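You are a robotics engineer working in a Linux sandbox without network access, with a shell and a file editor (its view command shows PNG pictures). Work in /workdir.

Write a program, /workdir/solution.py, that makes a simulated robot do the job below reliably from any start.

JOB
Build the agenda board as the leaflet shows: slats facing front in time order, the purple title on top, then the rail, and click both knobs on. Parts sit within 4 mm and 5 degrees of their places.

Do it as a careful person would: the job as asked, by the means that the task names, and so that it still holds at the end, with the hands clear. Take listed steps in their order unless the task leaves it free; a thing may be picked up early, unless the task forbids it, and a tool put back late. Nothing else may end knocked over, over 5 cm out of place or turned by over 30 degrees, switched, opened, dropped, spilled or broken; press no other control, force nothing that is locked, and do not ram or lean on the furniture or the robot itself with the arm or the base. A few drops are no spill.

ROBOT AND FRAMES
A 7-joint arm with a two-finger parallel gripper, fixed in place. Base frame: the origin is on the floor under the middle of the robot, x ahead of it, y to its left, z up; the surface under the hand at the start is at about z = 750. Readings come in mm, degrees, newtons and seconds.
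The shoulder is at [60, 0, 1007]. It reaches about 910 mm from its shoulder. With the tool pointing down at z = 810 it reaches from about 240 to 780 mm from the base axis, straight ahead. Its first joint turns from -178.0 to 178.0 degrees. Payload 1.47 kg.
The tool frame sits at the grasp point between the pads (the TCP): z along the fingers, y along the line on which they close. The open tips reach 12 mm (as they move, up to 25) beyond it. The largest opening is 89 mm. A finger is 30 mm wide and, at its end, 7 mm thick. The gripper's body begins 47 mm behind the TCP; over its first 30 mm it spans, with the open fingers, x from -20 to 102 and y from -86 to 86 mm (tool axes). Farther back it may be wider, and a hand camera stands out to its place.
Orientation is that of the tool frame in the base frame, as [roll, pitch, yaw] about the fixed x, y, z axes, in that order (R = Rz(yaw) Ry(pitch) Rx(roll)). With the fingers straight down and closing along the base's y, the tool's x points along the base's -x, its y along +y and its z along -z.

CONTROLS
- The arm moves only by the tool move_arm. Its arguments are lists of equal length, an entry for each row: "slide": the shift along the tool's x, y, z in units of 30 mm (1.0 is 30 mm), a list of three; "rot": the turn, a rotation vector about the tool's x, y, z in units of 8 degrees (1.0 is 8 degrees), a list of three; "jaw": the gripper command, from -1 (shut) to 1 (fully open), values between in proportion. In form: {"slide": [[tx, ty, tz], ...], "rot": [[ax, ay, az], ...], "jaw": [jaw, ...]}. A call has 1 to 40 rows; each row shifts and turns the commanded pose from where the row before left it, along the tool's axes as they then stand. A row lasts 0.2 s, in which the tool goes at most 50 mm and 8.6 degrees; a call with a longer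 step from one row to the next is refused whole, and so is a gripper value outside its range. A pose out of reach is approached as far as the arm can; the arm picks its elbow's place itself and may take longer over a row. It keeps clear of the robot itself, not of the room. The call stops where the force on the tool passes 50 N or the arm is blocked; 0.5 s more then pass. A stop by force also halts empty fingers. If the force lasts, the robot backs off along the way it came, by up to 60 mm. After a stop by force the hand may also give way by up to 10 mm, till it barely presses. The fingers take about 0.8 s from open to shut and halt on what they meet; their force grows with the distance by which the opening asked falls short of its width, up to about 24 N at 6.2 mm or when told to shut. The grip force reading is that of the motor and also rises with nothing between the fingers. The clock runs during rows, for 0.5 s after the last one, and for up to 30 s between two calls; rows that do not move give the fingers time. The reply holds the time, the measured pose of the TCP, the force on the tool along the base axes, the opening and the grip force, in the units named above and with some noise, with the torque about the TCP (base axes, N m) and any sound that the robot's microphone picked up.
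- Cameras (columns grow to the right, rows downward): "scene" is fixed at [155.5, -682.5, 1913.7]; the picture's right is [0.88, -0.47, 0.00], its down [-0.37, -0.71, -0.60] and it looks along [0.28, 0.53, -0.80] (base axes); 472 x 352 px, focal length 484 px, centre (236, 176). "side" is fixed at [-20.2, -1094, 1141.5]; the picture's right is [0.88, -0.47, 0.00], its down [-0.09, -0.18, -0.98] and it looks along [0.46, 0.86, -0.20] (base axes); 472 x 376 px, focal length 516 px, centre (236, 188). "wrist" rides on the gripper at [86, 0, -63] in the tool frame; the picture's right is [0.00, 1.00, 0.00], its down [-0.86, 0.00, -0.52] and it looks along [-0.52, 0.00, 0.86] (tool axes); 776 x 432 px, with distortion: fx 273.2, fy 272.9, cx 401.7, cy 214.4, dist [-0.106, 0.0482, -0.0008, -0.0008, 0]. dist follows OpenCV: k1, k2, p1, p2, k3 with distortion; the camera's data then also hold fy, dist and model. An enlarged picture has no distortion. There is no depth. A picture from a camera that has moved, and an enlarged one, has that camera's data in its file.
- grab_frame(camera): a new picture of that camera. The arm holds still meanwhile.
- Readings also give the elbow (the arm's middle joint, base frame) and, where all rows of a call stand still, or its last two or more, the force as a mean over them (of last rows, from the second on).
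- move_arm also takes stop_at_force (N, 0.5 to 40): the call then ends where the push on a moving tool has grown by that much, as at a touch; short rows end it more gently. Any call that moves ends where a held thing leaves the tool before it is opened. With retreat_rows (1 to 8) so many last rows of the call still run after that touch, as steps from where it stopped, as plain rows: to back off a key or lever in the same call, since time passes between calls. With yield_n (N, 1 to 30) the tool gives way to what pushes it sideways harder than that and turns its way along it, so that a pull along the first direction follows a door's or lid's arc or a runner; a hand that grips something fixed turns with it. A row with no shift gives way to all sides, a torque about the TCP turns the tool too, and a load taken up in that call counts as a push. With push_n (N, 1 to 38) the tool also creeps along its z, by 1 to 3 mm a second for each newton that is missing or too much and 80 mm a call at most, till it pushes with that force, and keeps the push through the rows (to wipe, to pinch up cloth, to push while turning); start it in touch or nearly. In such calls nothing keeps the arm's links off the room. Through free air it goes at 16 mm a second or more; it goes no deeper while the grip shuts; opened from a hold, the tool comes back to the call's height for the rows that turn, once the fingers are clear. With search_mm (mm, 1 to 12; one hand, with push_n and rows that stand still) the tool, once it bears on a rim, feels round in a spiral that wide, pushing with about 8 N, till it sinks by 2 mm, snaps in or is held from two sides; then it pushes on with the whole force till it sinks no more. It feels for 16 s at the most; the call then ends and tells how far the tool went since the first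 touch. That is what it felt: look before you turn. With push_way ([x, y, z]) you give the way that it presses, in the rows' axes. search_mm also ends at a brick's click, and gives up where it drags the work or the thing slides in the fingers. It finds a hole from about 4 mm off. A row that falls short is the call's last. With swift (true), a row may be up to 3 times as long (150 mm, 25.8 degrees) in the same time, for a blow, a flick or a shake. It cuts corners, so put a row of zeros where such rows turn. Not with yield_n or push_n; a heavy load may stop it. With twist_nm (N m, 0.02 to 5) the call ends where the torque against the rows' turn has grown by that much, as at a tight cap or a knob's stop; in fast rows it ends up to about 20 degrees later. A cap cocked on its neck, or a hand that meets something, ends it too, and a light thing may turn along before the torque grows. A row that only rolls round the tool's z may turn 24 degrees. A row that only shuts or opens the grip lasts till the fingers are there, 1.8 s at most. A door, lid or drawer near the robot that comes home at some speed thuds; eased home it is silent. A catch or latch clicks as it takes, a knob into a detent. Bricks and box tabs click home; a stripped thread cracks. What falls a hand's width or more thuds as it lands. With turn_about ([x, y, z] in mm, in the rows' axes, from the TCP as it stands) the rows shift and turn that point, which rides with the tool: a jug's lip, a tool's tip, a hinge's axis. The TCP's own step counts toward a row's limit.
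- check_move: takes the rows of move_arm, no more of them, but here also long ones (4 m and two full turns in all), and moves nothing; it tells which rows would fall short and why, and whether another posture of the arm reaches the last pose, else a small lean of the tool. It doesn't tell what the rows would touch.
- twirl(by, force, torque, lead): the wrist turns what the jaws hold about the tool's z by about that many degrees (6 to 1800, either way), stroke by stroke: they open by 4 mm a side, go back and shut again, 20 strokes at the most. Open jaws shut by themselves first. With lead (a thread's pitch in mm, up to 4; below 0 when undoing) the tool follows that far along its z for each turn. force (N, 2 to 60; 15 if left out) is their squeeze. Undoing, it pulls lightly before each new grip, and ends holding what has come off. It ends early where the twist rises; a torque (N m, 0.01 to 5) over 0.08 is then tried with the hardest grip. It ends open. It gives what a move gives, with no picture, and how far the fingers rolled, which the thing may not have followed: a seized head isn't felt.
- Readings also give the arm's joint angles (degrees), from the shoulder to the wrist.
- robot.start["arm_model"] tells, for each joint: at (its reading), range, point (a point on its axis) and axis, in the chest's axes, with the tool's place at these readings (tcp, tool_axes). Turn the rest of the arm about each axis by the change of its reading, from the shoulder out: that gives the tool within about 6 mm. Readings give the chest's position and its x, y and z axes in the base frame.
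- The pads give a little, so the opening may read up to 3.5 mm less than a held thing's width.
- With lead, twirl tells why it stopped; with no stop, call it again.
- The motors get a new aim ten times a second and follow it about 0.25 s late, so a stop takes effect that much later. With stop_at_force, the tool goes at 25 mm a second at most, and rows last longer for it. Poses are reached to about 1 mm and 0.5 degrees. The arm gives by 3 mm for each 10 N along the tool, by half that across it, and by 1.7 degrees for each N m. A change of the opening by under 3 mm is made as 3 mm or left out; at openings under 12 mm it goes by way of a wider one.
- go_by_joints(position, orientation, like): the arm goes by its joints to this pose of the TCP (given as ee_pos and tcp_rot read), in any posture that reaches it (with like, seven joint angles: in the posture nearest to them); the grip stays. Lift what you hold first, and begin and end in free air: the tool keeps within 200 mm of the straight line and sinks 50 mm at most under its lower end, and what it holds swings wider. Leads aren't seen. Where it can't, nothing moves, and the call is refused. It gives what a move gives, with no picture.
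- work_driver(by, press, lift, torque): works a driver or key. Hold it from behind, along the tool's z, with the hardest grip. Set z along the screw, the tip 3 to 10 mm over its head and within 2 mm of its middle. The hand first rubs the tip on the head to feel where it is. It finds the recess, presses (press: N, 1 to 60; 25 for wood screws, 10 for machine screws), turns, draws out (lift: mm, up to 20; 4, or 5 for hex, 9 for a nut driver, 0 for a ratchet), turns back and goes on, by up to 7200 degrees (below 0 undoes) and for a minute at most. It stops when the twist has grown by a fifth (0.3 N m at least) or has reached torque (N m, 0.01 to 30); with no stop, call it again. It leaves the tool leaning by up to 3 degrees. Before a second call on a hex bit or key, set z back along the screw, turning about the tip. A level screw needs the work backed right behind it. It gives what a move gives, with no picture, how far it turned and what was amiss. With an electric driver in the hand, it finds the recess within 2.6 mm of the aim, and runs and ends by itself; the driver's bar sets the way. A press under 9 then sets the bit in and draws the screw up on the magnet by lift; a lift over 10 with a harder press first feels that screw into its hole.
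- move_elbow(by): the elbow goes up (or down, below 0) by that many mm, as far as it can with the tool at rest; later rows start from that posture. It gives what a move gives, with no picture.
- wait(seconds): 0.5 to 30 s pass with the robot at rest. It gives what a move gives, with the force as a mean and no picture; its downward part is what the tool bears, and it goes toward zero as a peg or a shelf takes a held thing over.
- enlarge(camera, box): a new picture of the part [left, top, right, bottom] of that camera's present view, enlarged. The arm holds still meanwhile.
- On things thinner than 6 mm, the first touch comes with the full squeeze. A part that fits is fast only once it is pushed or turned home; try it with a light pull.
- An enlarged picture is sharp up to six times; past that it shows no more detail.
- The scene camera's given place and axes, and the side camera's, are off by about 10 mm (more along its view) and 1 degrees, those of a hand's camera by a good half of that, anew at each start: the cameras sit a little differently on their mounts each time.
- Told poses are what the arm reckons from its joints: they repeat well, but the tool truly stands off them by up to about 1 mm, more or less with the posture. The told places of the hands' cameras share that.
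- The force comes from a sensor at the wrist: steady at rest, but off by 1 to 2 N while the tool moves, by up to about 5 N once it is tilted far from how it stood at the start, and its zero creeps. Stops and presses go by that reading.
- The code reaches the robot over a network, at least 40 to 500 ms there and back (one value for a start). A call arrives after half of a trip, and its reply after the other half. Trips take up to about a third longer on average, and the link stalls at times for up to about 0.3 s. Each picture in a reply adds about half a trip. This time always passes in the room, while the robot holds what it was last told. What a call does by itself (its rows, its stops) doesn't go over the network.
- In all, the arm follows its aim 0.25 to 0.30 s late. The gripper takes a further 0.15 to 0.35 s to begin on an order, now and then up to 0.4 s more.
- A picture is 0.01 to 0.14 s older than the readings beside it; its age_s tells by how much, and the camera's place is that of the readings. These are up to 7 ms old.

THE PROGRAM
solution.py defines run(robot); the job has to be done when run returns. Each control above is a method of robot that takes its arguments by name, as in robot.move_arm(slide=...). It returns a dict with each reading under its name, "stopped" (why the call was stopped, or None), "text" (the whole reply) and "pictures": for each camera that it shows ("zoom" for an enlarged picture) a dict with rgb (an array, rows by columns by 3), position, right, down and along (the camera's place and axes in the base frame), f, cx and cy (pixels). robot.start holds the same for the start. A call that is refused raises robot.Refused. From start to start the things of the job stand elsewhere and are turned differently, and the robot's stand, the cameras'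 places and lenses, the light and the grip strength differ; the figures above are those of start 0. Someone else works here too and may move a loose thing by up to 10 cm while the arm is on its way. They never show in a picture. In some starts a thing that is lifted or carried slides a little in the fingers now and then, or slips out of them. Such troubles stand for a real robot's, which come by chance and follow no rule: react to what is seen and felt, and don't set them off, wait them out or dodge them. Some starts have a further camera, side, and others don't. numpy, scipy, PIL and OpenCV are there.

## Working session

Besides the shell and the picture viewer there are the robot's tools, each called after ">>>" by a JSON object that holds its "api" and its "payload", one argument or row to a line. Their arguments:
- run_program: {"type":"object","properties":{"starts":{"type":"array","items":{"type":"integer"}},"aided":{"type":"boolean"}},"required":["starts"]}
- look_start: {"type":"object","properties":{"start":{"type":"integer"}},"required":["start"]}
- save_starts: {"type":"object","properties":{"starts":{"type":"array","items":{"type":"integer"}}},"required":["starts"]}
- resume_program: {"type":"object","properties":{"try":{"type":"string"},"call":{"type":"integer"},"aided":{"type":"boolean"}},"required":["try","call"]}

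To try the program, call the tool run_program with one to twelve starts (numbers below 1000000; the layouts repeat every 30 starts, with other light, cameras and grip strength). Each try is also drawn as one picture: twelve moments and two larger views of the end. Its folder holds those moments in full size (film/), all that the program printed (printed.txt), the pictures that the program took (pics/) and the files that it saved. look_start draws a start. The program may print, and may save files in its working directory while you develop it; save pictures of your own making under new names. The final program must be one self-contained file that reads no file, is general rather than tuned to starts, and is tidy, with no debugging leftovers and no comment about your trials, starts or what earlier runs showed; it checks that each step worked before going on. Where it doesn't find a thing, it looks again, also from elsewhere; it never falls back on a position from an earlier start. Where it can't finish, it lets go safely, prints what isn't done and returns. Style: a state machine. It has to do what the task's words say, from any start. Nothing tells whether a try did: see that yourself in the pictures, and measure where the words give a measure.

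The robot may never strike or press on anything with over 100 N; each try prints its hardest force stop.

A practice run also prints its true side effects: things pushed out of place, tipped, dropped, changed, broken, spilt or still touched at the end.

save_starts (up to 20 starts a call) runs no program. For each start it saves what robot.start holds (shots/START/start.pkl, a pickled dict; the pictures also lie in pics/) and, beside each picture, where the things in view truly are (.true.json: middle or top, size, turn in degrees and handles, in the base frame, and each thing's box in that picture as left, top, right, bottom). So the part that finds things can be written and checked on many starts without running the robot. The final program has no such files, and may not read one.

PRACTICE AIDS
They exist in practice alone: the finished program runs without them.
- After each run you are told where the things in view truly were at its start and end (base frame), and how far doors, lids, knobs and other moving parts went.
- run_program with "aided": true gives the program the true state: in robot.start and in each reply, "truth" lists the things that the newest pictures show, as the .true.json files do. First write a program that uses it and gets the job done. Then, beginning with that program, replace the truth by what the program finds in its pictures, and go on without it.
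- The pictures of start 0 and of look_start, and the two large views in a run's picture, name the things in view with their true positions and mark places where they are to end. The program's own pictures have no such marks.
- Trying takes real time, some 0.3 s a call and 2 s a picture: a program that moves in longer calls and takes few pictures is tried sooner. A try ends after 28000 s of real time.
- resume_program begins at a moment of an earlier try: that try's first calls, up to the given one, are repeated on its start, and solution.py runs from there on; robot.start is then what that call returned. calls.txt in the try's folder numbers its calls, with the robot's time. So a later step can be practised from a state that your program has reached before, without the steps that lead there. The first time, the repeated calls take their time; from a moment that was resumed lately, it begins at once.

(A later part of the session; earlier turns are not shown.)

```bash
cd /workdir; cat src/f_grasps.py
```

```text
# -------------------------------------------------------------------------------- grasps

REGRASP_COST = 5.0
FREE_LEAN = 8.0


@dataclass(eq=False)
class Grasp:
    frame: np.ndarray       # the tool's pose in the part's frame
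    stance: np.ndarray      # the part's pose in which the grasp comes from above
    onto: np.ndarray        # the stance into which the part can be turned in this grasp
    tilt: float             # the tool's tilt from straight down in that stance
    width: float            # the part's width between the fingers
    opening: float          # the opening with which the fingers come and go
    hover: float            # the rise of the tool at which the fingers are clear of the part
    cost: float
    feel: float = 0.0       # how much deeper the fingers go unless they touch the ground
    lean: float = 0.0       # the angle by which the closing fingers tip the part in its holder

    def tipped(self, at):
        """The pose that the part at `at` takes when the fingers have closed on it."""
        return at @ pose((0, 0, SLOT_DEPTH), (self.lean, 0, 0)) @ level(z=-SLOT_DEPTH)

    def misfit(self, at):
        """A cost for how far the part at `at` is from the stance that the grasp is meant for."""
        upright = 1.0 if on_its_side(at @ self.frame) else (at @ inv(self.stance))[2, 2]
        return 10 * (1 - upright) if upright > 0.7 else np.inf


def lowest_tip(tool):
    """The lowest corner of the shut fingertips."""
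    return min(mapped(tool, [(-15, 0, FINGER_REACH), (15, 0, FINGER_REACH)]), key=lambda tip: tip[2])


def grasp(shape, heading, tilt, offset, lowest, width, play, cost, stance=UPRIGHT, onto=UPRIGHT, **details):
    """A grasp `offset` mm toward the camera, with the fingers' lowest corner at height `lowest`
    and an opening that is by `play` wider than the part."""
    tool = aimed(offset * toward(heading), heading, tilt)
    frame = inv(stance) @ raised(tool, lowest - lowest_tip(tool)[2])
    hover = shape.heights(stance)[1] - lowest + 9
    return Grasp(frame, stance, onto, tilt, width, width + play, hover, cost, **details)


def slat_grasps(styles):
    """Grasps from either end. A slat has play in its slot, so a far one can be taken leaning;
    beyond FREE_LEAN it may wedge."""
    return [grasp(SLAT, heading, tilt, offset, 3 + abs(lean) / 4, 5, 13 + abs(lean) / 4,
                  cost + (lean / 6) ** 2 + 2 * max(0, abs(lean) - FREE_LEAN), lean=lean)
            for heading in (0, 180) for tilt, offset, cost in styles
            for lean in (0, 4, -4, 8, -8, 11, -11, 14, -14, 16, -16, 19, -19)]


def fallen_slat_grasps():
    """Grasps in which a slat is laid on the posts' tops, where the fingers get at its faces."""
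    by_edges = [grasp(SLAT, heading, tilt, offset, 4, 24, play, 2 * REGRASP_COST + cost + abs(offset) / 30,
                      stance, feel=8)
                for stance in FLAT_SLATS for heading in (0, 180) for offset in (0, 45, -45, 70, -70, 85, -85)
                for tilt, play, cost in ((0, 12, 0.5), (15, 12, 0), (30, 12, 1), (15, 7, 1))]
    return by_edges + [grasp(SLAT, heading, tilt, 8, 3, 5, 13, 2 * REGRASP_COST, UPENDED_SLAT)
                       for heading in (0, 180) for tilt in (10, 20, 35)]


def shifting_grasps(shape, stance, width, cost, headings=(0, 180)):
    """Grasps that only serve to lay a fallen part down in a better place."""
    return [grasp(shape, heading, tilt, 0, 2, width, 14, cost + tilt / 30, stance, stance)
            for heading in headings for tilt in (5, 20, 35)]


def fallen_post_grasps():
    """Grasps in which a lying post is stood up, or else laid down the better way round."""
    for stance, width in zip(LYING_POSTS, (18, 24, 18, 24)):
        for tilt, cost in ((-15, 0), (0, 0.5), (-30, 1)):
            yield grasp(POST, 0, tilt, -8, 1.5, width, 14, REGRASP_COST + cost, stance)
        yield from shifting_grasps(POST, stance, width, 2 * REGRASP_COST)


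def turning_grasps(stance, onto, cost):
    """Grasps that turn a knob from one stance onto another, just clear of the table in both."""
    turn = turn_of(stance @ inv(onto))[1]
    for (heading, sense), tilt in itertools.product(((0, 1), (180, -1)), range(-35, 66, 10)):
        if -35 <= tilt + sense * turn <= 65:
            yield min((grasp(KNOB, heading, tilt, offset, 2, 24.5, 14, cost, stance, onto)
                       for offset in range(-30, 31)),
                      key=lambda grip: abs(lowest_tip(onto @ grip.frame)[2] - 3))


def fallen_knob_grasps():
    """A knob on its head is first laid on its side, and stood up from there."""
    return [*turning_grasps(LYING_KNOB, UPRIGHT, REGRASP_COST),
            *shifting_grasps(KNOB, LYING_KNOB, 25, 2 * REGRASP_COST),
            *shifting_grasps(KNOB, LYING_KNOB, KNOB_HEIGHT, 2 * REGRASP_COST + 2, (90, 270)),
            *turning_grasps(TIPPED_KNOB, LYING_KNOB, 3 * REGRASP_COST),
            *turning_grasps(UPENDED_KNOB, LYING_KNOB, 3 * REGRASP_COST),
            *shifting_grasps(KNOB, UPENDED_KNOB, 25, 4 * REGRASP_COST)]


@dataclass(eq=False)
class Kind:
    shape: Shape
    grasps: list            # the grasps in which the part can be put into its place
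    fetching: list          # those that only serve to bring it to where it is grasped anew
    stances: list           # how it may lie after a fall, each with the span to be searched
    symmetries: tuple       # the turns about its upright axis under which it stays the same
    lift: float             # the rise that takes it clear of where it lay, even if it slides
    peeks: list             # shifts (toward the camera, across, up) at which it and its place show
    play: tuple             # how far it may move between the pads: forward, down and tipping
    doubt: tuple            # how far a lead may be off: along, across and in its turn
    proof: float            # the support with which a picture has to confirm it


POSTS = Kind(
    POST,
    grasps=[grasp(POST, heading, tilt, 0, POST_HEIGHT - 38, width, 16, cost)
            for heading, width in ((0, 18), (90, 24), (180, 18), (270, 24))
            for tilt, cost in ((0, 0.5), (10, 0), (20, 0), (28, 0.5), (35, 1.5))],
    fetching=list(fallen_post_grasps()),
    stances=[*[(level(yaw=yaw), (30, 30, 6, 0, 0, 45)) for yaw in (0, 90, 180, 270)],
             *[(level(yaw=yaw) @ stance, (40, 18, 14, 12, 10, 7))
               for stance in LYING_POSTS for yaw in (0, 180)]],
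    symmetries=(0,), lift=60, peeks=[(-52, 72, 16), (-52, -72, 16), (-40, 0, 16)], play=(10, 22, 12),
    doubt=(30, 30, 24), proof=0.62)
SLATS = Kind(
    SLAT,
    grasps=slat_grasps([(20, 8, 0), (25, 18, 1), (16, 2, 1.5)]),
    fetching=slat_grasps([(8, 0, 0.5), (30, 0, 0.3), (40, 0, 0.8), (30, -40, 1.2)]) + fallen_slat_grasps(),
    stances=[(SLAT.stance(rolled(angle)), (35, 22, 19, 22, 9, 7)) for angle in (0, 45, 90, 135)],
    symmetries=(0,), lift=34, peeks=[(0, 0, 0)], play=(0, 22, 0), doubt=(50, 15, 7), proof=0.45)
RAILS = Kind(
    RAIL,
    grasps=[*[grasp(RAIL, 0, tilt, offset, -10, 22, 18, cost)
              for tilt, offset, cost in ((20, 30, 0), (30, 30, 1), (10, 42, 2))],
            *[grasp(RAIL, 0, tilt, offset, 3, 22, 14, cost, feel=5)
              for tilt, offset, cost in ((30, 12, 8), (20, 26, 8.5))]],
    fetching=[],
    stances=[(RAIL.stance(rolled(angle)), (30, 20, 15, 10, 7, 7)) for angle in (0, 90)],
    symmetries=(0, 180), lift=32, peeks=[(0, 28, 0)], play=(10, 14, 12), doubt=(65, 20, 7), proof=0.55)
KNOBS = Kind(
    KNOB,
    grasps=[grasp(KNOB, 0, tilt, 0, 2.5, 25, 17, cost)
            for tilt, cost in ((10, 0.5), (20, 0), (30, 1), (38, 3))],
    fetching=[*[grasp(KNOB, 0, tilt, -tilt / 4, 10, 25, 8, 0) for tilt in (0, 15, 30, 45, 55)],
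              *fallen_knob_grasps()],
    stances=[*[(stance, (22, 22, 2, 0, 0, 0)) for stance in (UPRIGHT, UPENDED_KNOB)],
             *[(level(yaw=yaw) @ stance, (22, 22, 2, 0, 0, 20))
               for stance in (LYING_KNOB, TIPPED_KNOB) for yaw in range(0, 360, 40)]],
    symmetries=tuple(range(0, 360, 15)), lift=45, peeks=[(-28, 0, 0)], play=(0, 14, 0), doubt=(22, 22, 0),
    proof=0.55)
KINDS = {"post": POSTS, "rail": RAILS, "knob": KNOBS, **dict.fromkeys(SLAT_HUES, SLATS)}


def strain(tools, opening, obstacles, clutter=NOTHING):
    """A cost for tool poses near the arm's limits or near obstacles; infinite if impossible.
    Clutter is known only roughly, so it rules nothing out."""
    spare = spare_reach(tools)
    if spare < 0 or tools[0, 2, 2] > 0.1 or wrist_bend(tools).min() < LEAST_BEND:
        return np.inf
    body = body_boxes(tools, finger_boxes(opening))
    gap = gaps(body, obstacles).min()
    if gap < 2.5:
        return np.inf
    outstretched = max(0.0, tools[0, :3, 2] @ toward(azimuth(tools[0, :3, 3])) - 0.75)
    squeeze = 12 - gaps(body, clutter, 12.0).min()
    return 30 / (spare + 6) + 20 * outstretched + 8 / gap + squeeze * (0.1 + 0.04 * squeeze)


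def repetition(at, failures):
    """A cost for how near a pose is to those that were aimed at in vain."""
    return sum(8 * np.exp(-sum(difference(at, failure)) / 30) for failure in failures)


def easiest(kind, grip, at, rise, obstacles, clutter=NOTHING, failures=NOTHING):
    """Of the poses that are the same to the part as `at`, the one at which the arm has the least
    strain in that grasp, from there to `rise` away; and that strain."""
    def cost(frame):
        misfit, tool = grip.misfit(frame), frame @ grip.frame
        if misfit == np.inf:
            return misfit
        distances = np.linspace(0, max(rise, grip.hover), 2 + int(rise / 50))
        way = np.array([withdrawn(tool, distance) for distance in distances])
        return misfit + strain(way, grip.opening, obstacles, clutter) + repetition(tool, failures)

    poses = [at @ level(yaw=turn) for turn in kind.symmetries]
    costs = [cost(frame) for frame in poses]
    return poses[np.argmin(costs)], min(costs)
```

```bash
cd /workdir; sed -n 1,480p src/g_builder.py
```

```text
# ------------------------------------------------------------------------------- builder

class State(enum.Enum):
    SURVEY = enum.auto()
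    STUDY = enum.auto()
    ORIENT = enum.auto()
    FIND = enum.auto()
    PLAN = enum.auto()
    DRAG = enum.auto()
    PICK = enum.auto()
    GAUGE = enum.auto()
    CARRY = enum.auto()
    INSERT = enum.auto()
    RELEASE = enum.auto()
    CHECK = enum.auto()
    SET_DOWN = enum.auto()
    RECOVER = enum.auto()
    FINISH = enum.auto()
    DONE = enum.auto()


@dataclass(eq=False)
class Step:
    name: str
    seat: np.ndarray        # where the part belongs, in the plinth's frame
    done: bool = False

    @property
    def rise(self):
        """The height above the seat from which the part is put in."""
        top = PLINTH_HEIGHT if self.name == "post" else POST_TOP + PIN_HEIGHT
        return top + 9 - self.seat[2, 3]


@dataclass(eq=False)
class Move:
    """One part's way in one grasp."""
    grasp: Grasp
    source: np.ndarray
    direct: bool            # false where the part is only set down to be grasped anew
    clutter: np.ndarray     # boxes for what stands around the source
    place: np.ndarray = None


def leaflet_steps(plinth):
    """The steps in the leaflet's order; of two like parts the farther one comes first."""
    seats = sorted(POST_SEATS, key=lambda seat: -norm((plinth @ seat)[:3, 3] - SHOULDER))
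    return [*[Step("post", seat) for seat in seats],
            *[Step(name, level(z=PLINTH_HEIGHT + k * SLAT_HEIGHT)) for k, name in enumerate(SLAT_HUES)],
            Step("rail", level(z=POST_TOP)),
            *[Step("knob", seat @ level(PIN_X, 0, POST_HEIGHT + RAIL_HEIGHT)) for seat in seats]]


TABLE_BOX = box((0, 1400), (-1000, 1000), (TABLE - 100, TABLE - 4))
LOW_THINGS = raised(TABLE_BOX, 34)
EYE_HEIGHT, SURVEY_HEIGHT, FARTHEST = 1135.0, 1260.0, 950.0
SURVEY_EYES = [((470, -210), (470, 290)), ((560, -330), (400, 30), (560, 400)),
               ((620, -100), (380, -300), (620, 220), (330, 420))]
STUDY_VIEWS = [((0, -190), 40), ((150, 0), -100), ((0, 190), -40), ((-150, 0), 100)]
NEUTRAL = aimed((450, 50, 1150), 0, 20)
GREATEST_WEIGHT = 2.3       # newtons; a greater load means that the holder comes along
PATIENCE = 10


class Builder:
    """The state machine. Each state is a method that returns the next state."""

    def __init__(self, robot):
        self.arm = Arm(robot)
        self.steps = leaflet_steps(np.eye(4))
        self.plan_view = self.plinth = None
        self.plinth_seen = self.front_known = False
        self.table_edge = np.inf
        self.leads = {name: [] for name in KINDS}      # where parts are thought to be
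        self.loose = {name: [] for name in KINDS}      # measured poses of parts yet to be used
        self.left_at = {}                              # where the hand last let go of a part
        self.astray = set()                            # parts that may lie anywhere, in any way
        self.neighbours = NOTHING                      # boxes of the slats that stand by a fallen part
        self.prints = {}                               # each slat's print as seen upright
        self.move = None
        self.held = None                               # the part's pose in the tool frame
        self.clear_height = 0.0                        # where the last descent began
        self.spread = np.zeros(2)                      # how the posts' tops stand apart beyond plan
        self.surveys = self.setbacks = 0
        self.troubled = None
        self.failures = []                             # poses aimed at in vain in this step

    def run(self):
        state = State.SURVEY
        while state is not State.DONE:
            try:
                state = getattr(self, state.name.lower())()
            except (Trouble, self.arm.robot.Refused) as trouble:
                print(f"{state.name}: {trouble}")
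                self.troubled, self.setbacks = state, self.setbacks + 1
                state = State.RECOVER if self.setbacks < PATIENCE + 3 else State.FINISH

    # What is known

    @property
    def step(self):
        return next((step for step in self.steps if not step.done), None)

    @property
    def kind(self):
        return KINDS[self.step.name]

    @property
    def seat(self):
        return self.plinth @ self.step.seat

    @property
    def cargo(self):
        """The boxes of the held part in the tool frame."""
        return NOTHING if self.held is None else self.held @ self.kind.shape.boxes

    @property
    def front(self):
        return bearing(-self.plinth[:3, 1])

    def offset(self, at):
        """How far the corners of the step's part at that pose are from where they belong."""
        corners = self.kind.shape.corners
        return min(norm(mapped(at @ level(yaw=turn) - self.seat, corners), axis=1).max()
                   for turn in self.kind.symmetries)

    def over_plinth(self, at):
        return (np.abs((inv(self.plinth) @ at)[:2, 3]) < PLINTH.high[:2]).all()

    def needed(self, name):
        return sum(step.name == name and not step.done for step in self.steps)

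    def built(self, plinth):
        """The boxes of the parts that are in place."""
        return np.concatenate([NOTHING, *[plinth @ step.seat @ KINDS[step.name].shape.boxes
                                          for step in self.steps if step.done]])

    def things(self, besides=None):
        """The boxes of the board and of the known loose parts, but for the part at `besides`."""
        if self.plinth is None:
            return NOTHING
        free = max(0, self.needed("post") - (self.held is not None))
        standing = [(PLINTH, self.plinth),
                    *[(KINDS[step.name].shape, self.plinth @ step.seat) for step in self.steps if step.done],
                    *[(POST, at) for at in (self.loose["post"] + self.leads["post"])[:free]]]
        return np.concatenate([self.neighbours, *[at @ shape.boxes for shape, at in standing
                                                  if besides is None or difference(at, besides)[0] > 6]])

    def obstacles(self, floor=TABLE_BOX, besides=None):
        wall = box((0, 1400), (min(self.table_edge + 15, 1000), 1400), (0, 2000))
        return np.concatenate([[floor, wall], self.things(besides)])

    def travel(self, goal, avoid=NOTHING):
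        clutter = NOTHING if self.move is None else self.move.clutter
        self.arm.travel(goal, np.concatenate([self.obstacles(LOW_THINGS), clutter, avoid]), self.cargo)

    def untwist(self):
        """Gives a twisted arm its usual posture back; whether that was needed. A flipped wrist
        is first stretched out, so that the hand swings little as it turns over."""
        twisted, neutral = self.arm.twisted, NEUTRAL
        if self.arm.flipped:
            neutral = NEUTRAL @ pitched(40) @ level(yaw=np.copysign(90, -self.arm.joints[6]))
        if twisted:
            self.travel(neutral)
            self.arm.unfold(neutral)
        return twisted

    # Looking

    def view(self, eye, target, turn=0.0):
        """The tool pose for that view, moved away from the wall where it comes too near."""
        tool = self.arm.overlook(eye, target, turn)
        body = body_boxes(tool[None], finger_boxes(FULL_OPENING))[0]
        leftmost = (body[:, 1, 3] + np.abs(body[:, 1, :3]).sum(axis=1)).max()
        return level(y=min(0.0, self.table_edge - 15 - leftmost)) @ tool

    def look_at(self, shape, at, margin, way, slant=1.0):
        """A close picture of the shape from a place with a free view, if possible toward `way`;
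        after a look in vain, from beside that."""
        if self.troubled in (State.FIND, State.ORIENT):
            way += (0, 25, -25)[self.setbacks % 3]
        points, middle = mapped(at, shape.points[::5]), mapped(at, shape.middle)
        distance = slant * (120 if shape is SLAT else 80)
        eyes = [middle + distance * toward(way + turn) + (EYE_HEIGHT - middle[2]) * UP
                for turn in (0, 35, -35, 70, -70, 110, -110)]
        others = self.things(besides=at)
        hidden = [behind(others, eye, points).mean() + 0.04 * k for k, eye in enumerate(eyes)]
        self.arm.set_opening(FULL_OPENING)
        self.travel(self.view(eyes[np.argmin(hidden)], middle))
        picture = self.arm.close_picture(mapped(at, shape.corners), margin)
        if self.over_plinth(at):
            picture.camera = self.plinth @ inv(self.plinth_in_view()) @ picture.camera
        return picture

    def plinth_in_view(self):
        """The plinth's pose as it seems from where the arm stands, since the camera's told place
        errs with the arm's posture."""
        picture = self.arm.close_picture(mapped(self.plinth, PLINTH.corners), 12)
        at, support = locate([picture], PLINTH, self.plinth, (7, 7, 4, 0, 0, 0), (5, 5, 2, 0.2, 0.2, 0.3),
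                             self.things(besides=self.plinth), tones=self.tones_of("dark"))
        return at if support > 0.6 else self.plinth

    def tones_of(self, look):
        """The function that makes things of that look stand out in a picture, if there is one."""
        if look in ("dark", *SLAT_HUES):
            return lambda picture: look_of(picture.rgb, self.plan_view.colour, look)
        return None

    def looks_right(self, picture, at, others):
        """Whether the step's part at that pose has its look, since other things may have edges
        like its own: a slat its colour, a knob its black, the rail its plain top."""
        sight, relative = Sight(picture, self.kind.shape, at, others), inv(picture.camera) @ at
        if self.kind is SLATS:
            return sight.contrast(relative, self.tones_of(self.step.name)(picture)) > 0.3
        if self.kind is KNOBS:
            return sight.darkness(relative, KNOB.middle) > 0.15
        return self.kind is POSTS or at[2, 2] < 0.7 or streaks_on_rail(picture, at, others) < 0.5

    def measure(self, picture, guess, span=(4, 4, 3), turns=(0,)):
        """The exact pose of the step's part near `guess`; None if it doesn't show."""
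        kind, others = self.kind, self.things(besides=guess)
        along, sideways, spin = np.minimum(span, kind.doubt)
        at, support = max((locate([picture], kind.shape, guess @ level(yaw=turn),
                                  (along, sideways, 0, 0, 0, spin), (along, sideways, 0.7, 0.2, 0.2, spin),
                                  others, kind.shape.centre(guess), self.tones_of(self.step.name))
                           for turn in turns), key=lambda result: result[1])
        return at if support > kind.proof and self.looks_right(picture, at, others) else None

    def examine(self, lead):
        """Looks closely at a lead; the exact pose of the part there, or None."""
        kind = self.kind
        if kind is not SLATS:
            picture = self.look_at(kind.shape, lead, max(35, kind.doubt[0]), azimuth(lead[:3, 3]) + 180)
            at = self.measure(picture, lead, kind.doubt, (0, 180) if kind is POSTS else (0,))
            return None if at is None or self.over_plinth(at) else at
        first = None
        for _ in range(2):
            picture = self.look_at(SLAT, lead, 45, bearing(-lead[:3, 1]))
            at = self.measure(picture, lead, kind.doubt)
            if at is None:
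                break
            if lettering([picture], at) > 0:
                self.prints[self.step.name] = print_pattern(picture, at)
                return at
            first, lead = at if first is None else first, at @ level(yaw=180)
        return first

    def search(self, lead):
        """Looks at a lead from two sides; the pose of the part there however it lies, or None."""
        kind, shape, tones = self.kind, self.kind.shape, self.tones_of(self.step.name)
        centre = shape.centre(lead)
        pictures = [self.look_at(shape, lead, 50, bearing(side * centre[:3, 1]), 2.8 if kind is KNOBS else 1)
                    for side in (1, -1)]
        self.neighbours = self.standing_slats(pictures)
        others = np.concatenate([self.plinth @ PLINTH.boxes, self.built(self.plinth), self.neighbours])
        ground = raised(centre, shape.heights(lead)[0] - centre[2, 3])
        guesses = [(lead, np.minimum(kind.stances[0][1], 4)),
                   *[(ground @ stance, sigma) for stance, sigma in kind.stances]]
        best, least = None, kind.proof + 0.1
        for at, sigma in guesses:
            if difference(shape.centre(at), centre)[0] < 30:
                for span in (np.multiply(sigma, (1, 1, 1, 0, 1, 1)), np.minimum(sigma, (3, 3, 3, 20, 2, 2))):
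                    at, _ = locate(pictures, shape, at, span, sigma, others, shape.centre(at), tones)
                support = self.support_in(pictures, at, others)
                if support > least and self.has_room(at):
                    best, least = at, support
        return self.right_way_round(best, pictures) if kind is SLATS and best is not None else best

    def has_room(self, at):
        """Whether the step's part can lie at that pose; only a post may reach into the plinth."""
        shape = self.kind.shape
        over_plinth = PLINTH.solids[0].heights(mapped(inv(self.plinth) @ at, shape.points)).max(axis=1).min()
        return (gaps((at @ shape.boxes)[None], self.neighbours)[0] > -3 and shape.heights(at)[0] > TABLE - 4
                and (over_plinth > -5 or self.kind is POSTS))

    def standing_slats(self, pictures):
        """The boxes of the later steps' slats, as far as the pictures show them in their rack."""
        fits = [locate(pictures, SLAT, lead, (20, 8, 0, 0, 0, 3), (20, 8, 0.7, 2, 0.2, 3),
                       tones=self.tones_of(name))
                for name in filter(self.needed, SLAT_HUES) if name != self.step.name
                for lead in self.leads[name][:1]]
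        return np.concatenate([NOTHING, *[at @ SLAT.boxes for at, support in fits if support > 0.55]])

    def support_in(self, pictures, at, others):
        """How well the pictures that have it in view confirm the step's part at that pose. Each
        is fitted on its own, since views from far apart disagree a little."""
        shape = self.kind.shape
        views = [view for view in pictures if view.covered(mapped(at, shape.points), others).mean() < 0.5]
        if not any(self.looks_right(view, at, others) for view in views):
            return 0.0
        return np.mean([locate([view], shape, at, (1, 1, 0, 0, 0, 0), (1, 1, 0.5, 0, 0, 0), others,
                               shape.centre(at))[1] for view in views])

    def right_way_round(self, at, pictures):
        """Of the four poses in which a slat fills the same space, the one that agrees best with
        its print and with the way its ends pointed before."""
        before = self.left_at.get(self.step.name, np.zeros((4, 4)))[:3, 0]
        known = self.prints.get(self.step.name, 0.0)

        def agreement(way):
            likeness = max(0.5, *[(print_pattern(picture, way) * known).sum() for picture in pictures])
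            return 4 * lettering(pictures, way) + 10 * likeness + way[:3, 0] @ before + 0.3 * way[2, 2]

        turns = (np.zeros(3), *180 * np.eye(3))
        return max((at @ pose(SLAT.middle, turn) @ pose(-SLAT.middle) for turn in turns), key=agreement)

    def measure_spread(self):
        """Measures the posts' tops, which may lean apart by more than the rail's holes allow."""
        picture = self.look_at(SLAT, raised(self.plinth, POST_TOP - SLAT_HEIGHT), 17, self.front)
        posts = [self.plinth @ seat for seat in POST_SEATS]
        fits = [locate([picture], POST, post, (4, 4, 0, 0, 0, 0), (3, 3, 0, 0.1, 0.1, 0.5),
                       self.things(besides=post), raised(post, POST_HEIGHT)) for post in posts]
        if min(support for _, support in fits) > 0.5:
            right, left = [mapped(at - post, (0, 0, POST_HEIGHT)) for (at, _), post in zip(fits, posts)]
            self.spread = (right - left) @ self.plinth[:3, :2]

    # The part in the hand

    def between_pads(self):
        """The tool's frame without the grasp's tilt: x along the part, toward the camera."""
        return self.arm.tool @ pitched(-self.move.grasp.tilt)

    def in_front(self, at, depth=np.inf):
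        """Points of the step's part at that pose on the camera's side of the fingers, from the
        farthest one to `depth` mm nearer."""
        points = mapped(inv(self.between_pads()) @ at, self.kind.shape.points)
        points = points[points[:, 0] > min(-14, points[:, 0].max() - 14)]
        reach = norm(points, axis=1)
        return mapped(self.between_pads(), points[reach > reach.max() - depth])

    def measure_held(self, also=np.zeros((0, 3)), others=()):
        """Measures how the part sits in the hand: snugly as before, slid and tipped, or as the
        grasp was planned. Returns the picture of its far end, which takes in the points `also`."""
        arm, kind, name = self.arm, self.kind, self.step.name
        expected, pivot = arm.tool @ self.held, self.between_pads()
        pictures = [arm.close_picture(np.vstack([self.in_front(expected, 26), also]), 7)]
        if kind in (POSTS, RAILS):
            pictures.append(arm.close_picture(self.in_front(expected), 10))

        def fit(guess, span, sigma):
            return locate(pictures, kind.shape, guess, span, sigma, others, pivot, self.tones_of(name))

        forward, sink, tip = kind.play
        snug = (1.2, 1.2, 0, 0, min(tip, 1.2), 0), (1, 1, forward / 10, 0.2, tip / 6, 0.3)
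        at, support = fit(expected, *snug)
        unmoved = difference(at @ inv(expected) @ pivot, pivot)[0] < 1.9
        if support < 0.8 or not unmoved:
            slack = (forward, 1.2, sink, 0, tip, 0), (forward / 2, 1, 8, 0.2, tip / 2, 0.3)
            rival = max(fit(expected, *slack), fit(arm.tool @ inv(self.move.grasp.frame), *snug),
                        key=lambda result: result[1])
            if rival[1] > support + 0.12 * unmoved:
                at, support = rival
        if support < 0.45:
            raise Trouble(f"the {name} doesn't show in the hand")
        self.held = inv(arm.tool) @ at
        return pictures[0]

    def barely_held(self):
        """Whether the part has slid so far that the fingers have little left of it."""
        grip = self.move.grasp
        return (grip.stance @ (inv(self.held) - grip.frame))[2, 3] > max(grip.hover - 23, 4)

    def over_source(self):
        return norm((self.arm.tool @ self.held - self.move.source)[:2, 3]) < 8

    def slipped_out(self):
        return self.held is not None and self.arm.width < self.move.grasp.width / 2 - 1

    def underside(self):
        return mapped(self.arm.tool @ self.held, self.kind.shape.corners)[:, 2].min()

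    def keep_height(self, underside):
        """Rises by as much as the held part has sunk below that height."""
        sunk = underside - self.underside()
        if sunk > 3:
            self.arm.rise_to(self.arm.aim[2, 3] + sunk)

    # Finding the things

    def survey(self):
        """Takes wide pictures of the whole table, from other places each time."""
        pictures = []
        self.arm.set_opening(FULL_OPENING)
        for x, y in SURVEY_EYES[self.surveys % len(SURVEY_EYES)]:
            view = self.view(np.array([x, y, SURVEY_HEIGHT]), np.array([x + 110.0, y, TABLE]))
            if not (self.surveys or pictures):
                self.arm.unfold(view)
            self.travel(view)
            pictures.append(self.arm.wide_picture())
        self.plan_view = Survey(pictures, self.built(self.plinth))
        self.table_edge = max(self.plan_view.edge, self.table_edge if self.surveys else 0.0)
        self.surveys += 1
        if not self.plinth_seen:
            return State.STUDY
        self.spot_parts()
        return State.FIND

    def spotted(self, look, z, *patch):
        """The best few patches of that look that the arm can get to. Black ones on the plinth are
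        only its corners."""
        found = [at for at in self.plan_view.spot(look, TABLE + z, *patch) if norm(at[:2, 3]) < FARTHEST]
        return [at for at in found if not self.over_plinth(at)][:4] if look == "black" else found[:3]

    def usual_leads(self, name):
        """Poses of the part as it is laid out, beside the plinth."""
        if name == "post":
            leads = [block @ level(yaw=turn) @ level(-BLOCK_SOCKET_X, 0, HOLDER_FLOOR)
                     for block in self.spotted("wood", 30, 110, 60, 6, 12) for turn in (0, 180)]
        elif name == "rail":
            leads = [raised(at, REST_HEIGHT) for at in self.spotted("metal", 22, 248, 22, 5, 10)]
        elif name == "knob":
            leads = self.spotted("black", 15, 17, 17, 12, 14)
        else:
            leads = [raised(at, HOLDER_FLOOR) @ level(yaw=180 * (at[:2, 1] @ at[:2, 3] < 0))
                     for at in self.spotted(name, 27, 200, 6, 9, 10)]
        return [at for at in leads if not self.over_plinth(at)]

    def stray_leads(self, name):
        """Poses in which the part may have come to rest after a fall."""
        near = self.left_at.get(name, self.plinth)
        if name == "post":
            leads = [*self.spotted("metal", POST_HEIGHT, 12, 12, 12, 14, near),
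                     *[at @ LYING_POSTS[0] for at in self.spotted("metal", 20, 200, 20, 5, 10, near)]]
        elif name == "rail":
            leads = [raised(at, REST_HEIGHT) for at in self.spotted("metal", 14, 248, 22, 8, 10, near)]
        elif name == "knob":
            leads = self.spotted("black", 15, 17, 17, 12, 14, near)
        else:
            leads = [*[raised(at, 17) for at in self.spotted(name, 18, 200, 14, 22, 10, near)],
                     raised(self.plinth, POST_TOP)]
        return [at for at in leads if difference(at, near)[0] < 600]

    def spot_parts(self):
        """Takes leads for the parts that are still needed from the newest survey."""
        for name in filter(self.needed, KINDS):
            known = [self.left_at[name]] if name in self.left_at else []
            strays = self.stray_leads(name) if name in self.astray else []
            self.leads[name] = known + self.loose[name] + strays + self.usual_leads(name)
            self.loose[name] = []

    def circle_plinth(self, guess):
        """Pictures from all sides with the plinth's pose in each, as far as they show it. The
        places differ from one survey to the next."""
        pictures, sightings = [], []
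        for side, turn in STUDY_VIEWS:
            eye = mapped(guess @ level(yaw=25 * (self.surveys - 1)), (*side, EYE_HEIGHT + 10 - TABLE))
            view = self.view(eye, guess[:3, 3], turn)
            self.travel(view)
            if self.untwist():
                self.travel(view)
            span, spin = (28, 4) if sightings else (42, 20)
            picture = self.arm.close_picture(mapped(guess, PLINTH.corners), span + 7)
            fits = [(guess, 0.0)]
            for spans in ((span, span, 16, 0, 0, spin), (10, 10, 24, 0, 0, 2)):
                fits.append(locate([picture], PLINTH, fits[-1][0], spans, (20, 20, 12, 1, 1, 12),
                                   self.built(guess), tones=self.tones_of("dark")))
            at, support = max(fits, key=lambda fit: fit[1])
            if support < 0.6:
                break
            pictures, sightings = pictures + [picture], sightings + [at]
            guess = mean_level(sightings)
        return pictures, sightings

    def study(self):
        """Measures the plinth and calibrates the camera."""
        begun = self.steps[0].done
        for guess in [self.plinth] * begun + self.spotted("dark", 22, 270, 110, 6, 14):
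            pictures, sightings = self.circle_plinth(guess)
            if len(pictures) == len(STUDY_VIEWS):
                mount, plinth, support = calibrate(pictures, sightings, self.built(sightings[0]))
                if support > 0.7:
                    break
        else:
            raise Trouble("the plinth was not found")
        self.arm.mount = mount
        for picture in pictures + self.plan_view.pictures:
            picture.camera = picture.told @ mount
        if not begun:
```

```bash
cd /workdir; sed -n 481,945p src/g_builder.py
```

```text
            self.steps = leaflet_steps(plinth)
        elif plinth[:3, 0] @ self.plinth[:3, 0] < 0:
            plinth = plinth @ level(yaw=180)
        self.plinth, self.plinth_seen = plinth, True
        self.plan_view = Survey(self.plan_view.pictures, self.built(self.plinth))
        self.spot_parts()
        return State.FIND

    def orient(self):
        """Tells the board's front by the lettering on the plinth, now that no post can hide it."""
        ways = [self.plinth, self.plinth @ level(yaw=180)]
        pictures = [self.look_at(PLINTH, way, 12, bearing(-way[:3, 1]), 2.6) for way in ways]
        scores = [lettering(pictures, way, PLINTH_FACE, 0.12) for way in ways]
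        if np.ptp(scores) < 0.8:
            raise Trouble("the plinth's front doesn't show")
        self.plinth, self.front_known = ways[np.argmax(scores)], True
        self.steps[len(POST_SEATS):] = leaflet_steps(self.plinth)[len(POST_SEATS):]
        return State.FIND

    def find(self):
        """Measures the next part; of the posts both, since either may go first."""
        self.untwist()
        if self.kind is SLATS and not self.front_known:
            return State.ORIENT
        if self.kind is RAILS:
            self.measure_spread()
        name = self.step.name
        leads, loose = self.leads[name], self.loose[name]
        used = [self.plinth @ step.seat for step in self.steps if step.done and step.name == name]
        while leads and len(loose) < (self.needed(name) if name == "post" else 1):
            at = self.search(leads[0]) if name in self.astray else self.examine(leads[0])
            leads.pop(0)
            if at is not None and all(difference(at, other)[0] > 15 for other in loose + used):
                if self.kind is not KNOBS and self.offset(at) < 6:
                    return self.next_step()
                loose.append(at)
        if not loose:
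            if self.troubled is State.FIND:
                self.astray.add(name)
            raise Trouble(f"the {name} was not found")
        return State.PLAN

    # Moving a part

    def placing(self, grip, besides=None):
        """The part's pose in its place that suits the grasp best, and the strain there."""
        return easiest(self.kind, grip, self.seat, self.step.rise, self.obstacles(besides=besides))

    def prospects(self, besides=None):
        """Each grasp with the cost of bringing the part into its place from it, the cheapest
        first, and with whether that is done without grasping anew."""
        kind = self.kind
        costs = [self.placing(grip, besides)[1] for grip in kind.grasps]
        detour = REGRASP_COST + min(grip.cost + cost for grip, cost in zip(kind.grasps, costs))
        return sorted(((grip.cost + min(cost, detour), grip, cost < detour) for grip, cost
                       in itertools.zip_longest(kind.grasps + kind.fetching, costs, fillvalue=np.inf)),
                      key=lambda prospect: prospect[0])

    def clutter_around(self, at):
        """Boxes for what stands around the step's part, unless a holder gives it room."""
        if self.kind is not KNOBS and self.step.name not in self.astray:
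            return NOTHING
        view = Survey([*self.plan_view.pictures, self.arm.wide_picture()], self.built(self.plinth))
        return view.clutter(mapped(at, self.kind.shape.points[::3]))

    def best_move(self, at, prospects, clutter=NOTHING, least=np.inf):
        """The least cost of taking the step's part from that pose, and the move; None for the
        move if none costs less than `least`."""
        kind, obstacles, best = self.kind, self.obstacles(besides=at), None
        for onward, grip, direct in prospects:
            if onward + 0.5 < least:
                source, cost = easiest(kind, grip, grip.tipped(at), kind.lift, obstacles, clutter,
                                       self.failures)
                if onward + cost < least:
                    least = onward + cost
                    best = Move(grip, source @ inv(grip.tipped(UPRIGHT)), direct, clutter)
        return least, best

    def plan(self):
        """Chooses the part and the grasp, and whether it has to be grasped anew on the way. A
        fallen part is drawn into the open if no grasp gets at it, or after two have failed."""
        _, self.move = min((self.best_move(at, self.prospects(at), self.clutter_around(at))
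                            for at in self.loose[self.step.name]), key=lambda option: option[0])
        if self.move is None or (abs(self.move.source[2, 2]) < 0.7 and len(self.failures) % 3 == 2):
            return State.DRAG
        return State.PICK

    def touches(self, at, obstacles):
        """Tool poses with the shut fingertips as deep as they may get on the part's top, each with
        a cost for being off its middle or across it."""
        shape, centre = self.kind.shape, self.kind.shape.centre(at)
        top = raised(centre, max(shape.heights(at)[1] - 6, TABLE) - centre[2, 3])
        length = (shape.high - shape.low).max()
        spots = [(0, 0, 0), (0.35 * length, 0, 0), (-0.35 * length, 0, 0)]
        if self.kind is SLATS:
            spots += [(0, 5, 0), (0, -5, 0)]
        for spot, turn, tilt in itertools.product(spots, range(0, 360, 30), (-20, 5, 25, 45)):
            tool = aimed((0, 0, 0), bearing(centre[:3, 0]) + turn, tilt)
            touch = pose(mapped(top, spot) - lowest_tip(tool)) @ tool
            if strain(touch[None], 0, obstacles) < np.inf:
                yield norm(spot) / 70 + abs(toward(turn)[1]), touch

    def best_drag(self, at):
        """The tool pose that touches the part, and the shift after which it is best grasped. What
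        lies on a holder is drawn lengthwise from its middle if it can be, so that it neither
        catches nor tips. A rail that stands on its edge is drawn crosswise, so that it falls flat."""
        shape, prospects, clutter = self.kind.shape, self.prospects(at), self.clutter_around(at)
        obstacles, centre, bottom = self.obstacles(besides=at), shape.centre(at), shape.heights(at)[0]
        touches, propped = list(self.touches(at, obstacles)), bottom > TABLE + 4
        care, turns, after = 60.0 if propped else 1.0, range(0, 360, 30), at
        if self.kind is RAILS and at[2, 2] < 0.7:
            turns, after = (60, 90, 120, 240, 270, 300), raised(centre, bottom - centre[2, 3])
        best, least = (None, None), np.inf
        for distance, turn in itertools.product((65, 120, 40, 15), turns):
            way = np.array([pose(share * distance * centre[:3, :3] @ toward(turn))
                            for share in (0, 0.25, 0.5, 0.75, 1)])
            swept, end = way[1:, None] @ at @ shape.boxes, (way[-1] @ centre)[:3, 3]
            if gaps(swept, obstacles).min() < -2 or not (propped or self.plan_view.clearance(end[None]) > 5):
                continue
            cost = (3 * abs(np.log(distance / 65)) + care * abs(toward(turn)[1])
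                    + repetition(way[-1] @ at, self.failures) + 5 - gaps(swept, clutter, 5.0).min())
            cost += self.best_move(way[-1] @ after, prospects, clutter, least - cost)[0]
            for awkward, touch in touches:
                if cost + care * awkward < least:
                    total = cost + care * awkward + strain(way @ touch, 0, obstacles, clutter)
                    if total < least:
                        best, least = (touch, way[-1]), total
        return best

    def drag(self):
        """Draws a part into the open, with the shut fingertips on its top."""
        arm, name = self.arm, self.step.name
        at = self.loose[name][0] if self.move is None else self.move.source
        self.move, (touch, shift) = None, self.best_drag(at)
        self.failures.append(at if touch is None else shift @ at)
        if touch is None:
            raise Trouble(f"the {name} or its place is out of reach")
        arm.set_opening(0)
        self.travel(raised(touch, 36))
        self.clear_height = arm.aim[2, 3]
        if arm.slide(raised(touch, -14), step=3, stop_at_force=3):
            raise Trouble(f"the {name} is no longer there")
        arm.wipe(shift)
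        arm.rise_to(self.clear_height)
        self.left_at[name], self.loose[name] = shift @ at, []
        self.astray.add(name)
        self.setbacks += 1
        return self.next_try(survey=True)

    def pick(self):
        """Makes sure from close by that the part is still there, grips it and lifts it."""
        arm, kind, name, move, grip = self.arm, self.kind, self.step.name, self.move, self.move.grasp
        goal, hand = grip.tipped(move.source) @ grip.frame, [*HAND_BODY, *finger_boxes(grip.opening)]
        lift = max(headroom(goal @ hand, move.clutter, kind.lift),
                   headroom(move.source @ kind.shape.boxes, self.things(besides=move.source), kind.lift))
        arm.set_opening(grip.opening)
        if arm.elbow_drift > 20 and gaps(arm_boxes(goal[None]), self.things(), 60.0)[0] < 60:
            arm.unfold(arm.aim)
        self.travel(within_reach(withdrawn(goal, max(grip.hover, lift))), move.source @ kind.shape.boxes)
        self.clear_height = arm.aim[2, 3]
        source = self.measure(arm.close_picture(self.in_front(move.source), 10), move.source)
        if source is None:
            raise Trouble(f"the {name} is no longer there")
        move.source, goal = source, grip.tipped(source) @ grip.frame
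        unhindered = arm.slide(withdrawn(goal, grip.hover - 2), goal, step=5, stop_at_force=4)
        if difference(arm.tool, goal)[0] > (7 if unhindered else 3):
            raise Trouble(f"the hand did not get to the {name}")
        if grip.feel and not arm.slide(raised(goal, -grip.feel), step=1.5, stop_at_force=3):
            arm.slide(raised(arm.aim, 1.5))
        unladen = arm.load
        arm.set_opening(0)
        if not grip.width - 3.5 < arm.width < grip.width + 1.5:
            raise Trouble(f"the fingers missed the {name}")
        error = inv(arm.tool) @ goal
        self.held = pose(error[:3, 3] * (1, 0, 1), turn_of(error) * (0, 1, 0)) @ inv(grip.frame)
        self.loose[name] = [at for at in self.loose[name] if difference(at, source)[0] > 12]
        lifted = arm.slide(raised(arm.aim, lift), step=5, stop_at_force=12)
        if not (lifted and arm.load - unladen < GREATEST_WEIGHT) and not self.slipped_out():
            self.lower(source, beyond=0)
            self.let_go(source)
            raise Trouble(f"the {name} did not come free")
        return State.GAUGE

    def gauge(self):
        """Looks at the part in the hand, and lifts it further if it has slid down."""
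        if self.slipped_out():
            raise Trouble(f"the {self.step.name} slipped out")
        underside = self.underside()
        self.measure_held()
        self.keep_height(underside)
        return State.CARRY if self.move.direct and not self.barely_held() else State.SET_DOWN

    def carry(self):
        """Takes the part to just above its place, a little aside so that the place shows."""
        move, grip = self.move, self.move.grasp
        if max(difference(inv(self.held), grip.frame)) > 4:
            grip = replace(grip, frame=inv(self.held))
        move.place, cost = self.placing(grip)
        if cost == np.inf:
            move.direct = False
            return State.SET_DOWN
        goal = raised(move.place, self.step.rise) @ inv(self.held)
        self.travel(self.beside(goal))
        self.clear_height = goal[2, 3]
        return State.INSERT

    def beside(self, goal):
        """The goal shifted by the first of the part's peeks for which there is room."""
        axes = level(yaw=heading_of(goal))[:3, :3]
        axes[:, 1] *= np.sign(axes[:, 1] @ (SHOULDER - goal[:3, 3]))
        for peek in self.kind.peeks:
            tools = pose(axes @ peek) @ goal[None]
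            if spare_reach(tools) > 0 and gaps(body_boxes(tools, self.cargo), self.things())[0] > 20:
                break
        return within_reach(tools[0])

    def align(self):
        """Measures the held part and its place in one picture; returns the place."""
        arm, place, underside = self.arm, self.move.place, self.underside()
        ahead = place[:3, 3] + 20 * toward(heading_of(arm.tool))
        post = min((self.plinth @ seat for seat in POST_SEATS), key=lambda at: norm(at[:2, 3] - ahead[:2]))
        points = mapped(post, box_corners((-12, 12), (-9, 9), (POST_HEIGHT, POST.high[2])))
        landmarks = [(POST, post, 5)]
        if self.kind is POSTS:
            points = mapped(place, box_corners((-30, 30), (-56, 56), (12,)))
            landmarks = [(PLINTH, self.plinth, 5)]
        elif self.kind is RAILS:
            midway = np.sign((inv(self.plinth) @ post)[0, 3]) * -self.spread / 2
            skew = np.degrees(self.spread[1] / (2 * HOLE_X))
            place = self.plinth @ level(*midway, 0, skew) @ inv(self.plinth) @ place
        elif self.kind is KNOBS:
            landmarks = [(RAIL, raised(self.plinth, POST_TOP), 5), (POST, post, 1.2)]
        picture = self.measure_held(points)
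        if self.barely_held():
            raise Trouble(f"the {self.step.name} has slid in the fingers")
        middle, shift = points.mean(axis=0), np.eye(4)
        for shape, anchor, span in landmarks:
            others = [*arm.tool @ self.cargo,
                      *shift @ (NOTHING if shape is PLINTH else self.things(besides=anchor))]
            at, support = locate([picture], shape, shift @ anchor, (span, span, 0, 0, 0, 0),
                                 (span, span, span / 7, 0.1, 0.1, span / 10), others, shift @ level(*middle))
            if support > 0.45:
                shift = pose(mapped(at @ inv(anchor), middle) - middle)
            elif shape is landmarks[0][0]:
                self.plinth_seen = self.troubled is not State.INSERT
                raise Trouble("the board doesn't show where it was")
        self.keep_height(underside)
        return shift @ place

    def insert(self):
        """Puts the part into its place."""
        place = self.align()
        seated = self.thread_slat(place) if self.kind is SLATS else self.feel_in(place)
        if not seated:
            raise Trouble(f"the {self.step.name} stopped short of its place")
        if self.kind is KNOBS:
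            self.click()
        return State.RELEASE

    def approach(self, *goals):
        if not self.arm.slide(*goals, step=5, stop_at_force=4):
            raise Trouble(f"the {self.step.name} was stopped above its place")

    def feel_in(self, place):
        """Lowers the part; if it stops on a rim, tries again a little to each side."""
        arm, above = self.arm, raised(place, self.step.rise - 5) @ inv(self.held)
        self.approach(raised(above, 5), above)
        arm.settle(above, self.held[:3, 3])
        above, aside = arm.aim, 2.2 if self.kind is KNOBS else 1.4
        for turn in (0, 180, 90, 270):
            if self.lower(place):
                return True
            if above[2, 3] - arm.tool[2, 3] > 11:
                return False
            arm.slide(above, pose(aside * toward(heading_of(above) + turn)) @ above, step=5)
        return self.lower(place)

    def thread_slat(self, place):
        """Dips the end below the camera into its groove, pushes it home there to make room,
        then lets the other end in and lowers the slat."""
        arm = self.arm
        side = np.sign(place[:3, 0] @ toward(heading_of(arm.tool)))
        corner = level(side * SLAT.high[0])
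        mouth = raised(place, POST_TOP + TABLE - place[2, 3]) @ corner
        start, dipped, home, flat, threaded = [
            mouth @ level(side * forward, 0, height) @ pitched(side * pitch) @ inv(self.held @ corner)
            for forward, height, pitch in ((-3, 4, 8), (-3, -6, 8), (0, -6, 8), (0.7, -9, 0), (0, -13, 0))]

        def glide(origin, *goals):
            return arm.slide(*arm.aim @ inv(origin) @ goals, step=2, stop_at_force=3.5)

        self.approach(start)
        arm.settle(start, (self.held @ corner)[:3, 3])
        if not glide(start, dipped):
            return False
        glide(dipped, home)
        glide(home, flat, threaded)
        return (arm.tool @ self.held)[2, 3] < mouth[2, 3] - 7.5 and self.lower(place)

    def lower(self, place, beyond=2.0):
        """Lowers the part until it rests; whether it has gone all the way down. A slat may hang
        lower in the fingers than a picture of its thin edge tells."""
        arm, seated = self.arm, (place @ inv(self.held))[2, 3]
        for force, allowed in ((5, 2.5), (9, 14 if self.kind is SLATS else 7)):
            arm.slide(raised(arm.aim, seated - arm.tool[2, 3] - beyond), step=5, stop_at_force=force)
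            if self.slipped_out():
                raise Trouble(f"the {self.step.name} slipped out")
            if arm.tool[2, 3] - seated < allowed:
                return True
        return False

    def click(self):
        """Presses the knob home, harder if no click is heard."""
        arm = self.arm
        arm.sounds = ""
        for force in (19, 32):
            if arm.slide(raised(arm.aim, -force - 3), step=2, stop_at_force=force):
                arm.slide(raised(arm.aim, arm.tool[2, 3] - arm.aim[2, 3]), step=4)
            if "snap" in arm.sounds:
                return
        raise Trouble("the knob did not click")

    def let_go(self, at, height=0.0):
        """Opens the fingers and takes them clear of the part, which is then thought to be at
        `at`, and up to that height at least."""
        arm, grip, name = self.arm, self.move.grasp, self.step.name
        arm.set_opening(grip.opening)
        self.held, self.left_at[name] = None, at
        self.leads[name].insert(0, at)
        arm.leave(max(height, arm.aim[2, 3] + grip.hover, self.kind.shape.heights(at)[1] + 38))

    def release(self):
        """Lets go, once a picture shows that the part has not tipped in the fingers."""
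        arm = self.arm
        if self.kind in (POSTS, RAILS):
            self.measure_held(others=self.things())
            if (arm.tool @ self.held)[2, 2] < np.cos(np.radians(3.5 if self.kind is POSTS else 2.0)):
                raise Trouble(f"the {self.step.name} has tipped on its way in")
        self.let_go(self.move.place, arm.aim[2, 3] + self.step.rise)
        return State.CHECK

    def check(self):
        """Looks at the board from the front: the part has to show in its place. If the very
        first one doesn't, the plinth is measured anew."""
        name = self.step.name
        sightings = (self.measure(self.look_at(self.kind.shape, self.seat, 15, self.front + turn), self.seat)
                     for turn in (0, 45, -45))
        if not any(at is not None and (self.kind is KNOBS or self.offset(at) < 4) for at in sightings):
            self.astray.add(name)
            self.plinth_seen = self.steps[0].done
            raise Trouble(f"the {name} doesn't show in its place")
        self.leads[name].pop(0)
        return self.next_step()

    def next_step(self):
        self.left_at.pop(self.step.name, None)
        self.step.done = True
        self.setbacks, self.troubled, self.failures, self.neighbours = 0, None, [], NOTHING
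        return State.FINISH if self.step is None else State.FIND

    # Grasping anew

    def table_places(self, stance):
        """Poses of the held part in that stance on bare spots of the table, each with a cost."""
        spots = [spot for spot in itertools.product(range(380, 621, 40), range(-360, 361, 40))
                 if all(norm(failure[:2, 3] - spot) > 60 for failure in self.failures)]
        grounds = np.array([level(*spot, TABLE, yaw) for spot in spots for yaw in range(0, 360, 30)])
        cube = box_corners((-1, 1), (-1, 1), (-1, 1))
        points = mapped(stance, np.vstack([self.kind.shape.points[::12],
                                           *[mapped(part, cube) for part in inv(self.held) @ HAND_BODY]]))
        outlines = np.array([mapped(ground, points[points[:, 2] < 45]) for ground in grounds])
        return [(200 / room + difference(ground, self.plinth)[0] / 300, ground @ stance)
                for ground, room in zip(grounds, self.plan_view.clearance(outlines).min(axis=1)) if room > 25]

    def best_resting_place(self):
        """The place from which the held part is best grasped anew: on the table, or for a slat
        flat on the posts' tops, where the fingers get at its faces."""
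        kind, held_by = self.kind, replace(self.move.grasp, frame=inv(self.held))
        obstacles, prospects = self.obstacles(), self.prospects()
        groups = [(self.table_places(stance), [prospect for prospect in prospects
                                               if np.allclose(prospect[1].stance, stance)])
                  for stance in np.unique([held_by.onto, held_by.stance], axis=0)]
        if kind is SLATS:
            groups.append(([(8.0, self.plinth @ level(0, 0, POST_TOP, yaw) @ stance)
                            for yaw in (0, 180) for stance in FLAT_SLATS], prospects))
        best, least = None, np.inf
        for places, onward in sorted(groups, key=lambda group: group[1][0][0]):
            for cost, place in sorted(places, key=lambda option: option[0]):
                if cost + onward[0][0] + 2.5 > least:
                    break
                grip = replace(held_by, stance=place)
                place, strained = easiest(kind, grip, place, kind.lift + 15, obstacles)
                if strained < np.inf:
                    further, move = self.best_move(place, onward, least=least - cost - strained)
                    if move is not None:
                        best, least = place, cost + strained + further
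        if best is None:
            raise Trouble(f"there is no place to lay the {self.step.name} down")
        return best

    def set_down(self):
        """Lays the part down to grasp it anew, or puts it back if it is still over where it was."""
        arm, place = self.arm, self.move.source
        beside_board = self.offset(place) > 60
        still_there = self.over_source() and (self.move.direct or self.barely_held())
        if not (beside_board and still_there):
            if not (beside_board and self.kind is RAILS):
                place = self.best_resting_place()
            self.travel(raised(place, self.kind.lift + 15) @ inv(self.held))
            with contextlib.suppress(Trouble):
                self.gauge()
        self.clear_height = arm.aim[2, 3]
        self.approach(raised(place, self.kind.lift) @ inv(self.held))
        if not self.lower(place, beyond=8):
            self.failures.append(place)
            raise Trouble(f"the {self.step.name} can't be set down there")
        self.let_go(place)
        self.setbacks += 1
        return self.next_try()

    # When something goes wrong

    def next_try(self, survey=False):
        if self.setbacks > PATIENCE:
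            return State.FINISH
        name = self.step.name
        if survey or not (self.plinth_seen and self.leads[name] + self.loose[name]):
            return State.SURVEY
        self.leads[name][:0], self.loose[name] = self.loose[name], []
        return State.FIND

    def recover(self):
        """Draws the hand back and takes the step up again where that makes sense."""
        arm, move = self.arm, self.move
        if self.slipped_out():
            at_board = self.troubled in (State.INSERT, State.RELEASE)
            below = raised(arm.tool @ self.held, TABLE - self.underside())
            fallen = move.place if at_board else move.source if self.over_source() else below
            self.astray.add(self.step.name)
            self.let_go(fallen, self.clear_height)
            return State.CHECK if at_board and self.kind is not KNOBS else self.next_try(survey=True)
        if self.troubled in (State.PICK, State.GAUGE):
            self.failures.append(move.grasp.tipped(move.source) @ move.grasp.frame)
        if self.held is None:
            arm.set_opening(max(arm.opening, 0 if move is None else move.grasp.opening))
            arm.leave(self.clear_height)
            return self.next_try()
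        arm.rise_to(self.clear_height)
        hopeless = self.troubled is State.GAUGE or arm.flipped or not self.plinth_seen
        return State.SET_DOWN if hopeless or self.setbacks % 3 == 0 else State.GAUGE

    def finish(self):
        """Leaves the hand empty and clear, and tells what is not done."""
        arm, missing = self.arm, [step.name for step in self.steps if not step.done]
        print("Not done: " + ", ".join(missing) if missing else "The agenda board is built.")
        with contextlib.suppress(arm.robot.Refused):
            if self.held is not None:
                arm.slide(raised(arm.aim, TABLE - self.underside()), step=5, stop_at_force=5)
                self.let_go(arm.tool @ self.held)
            arm.rise_to(TABLE + POST_TOP + 80)
        return State.DONE


def run(robot):
    Builder(robot).run()
```

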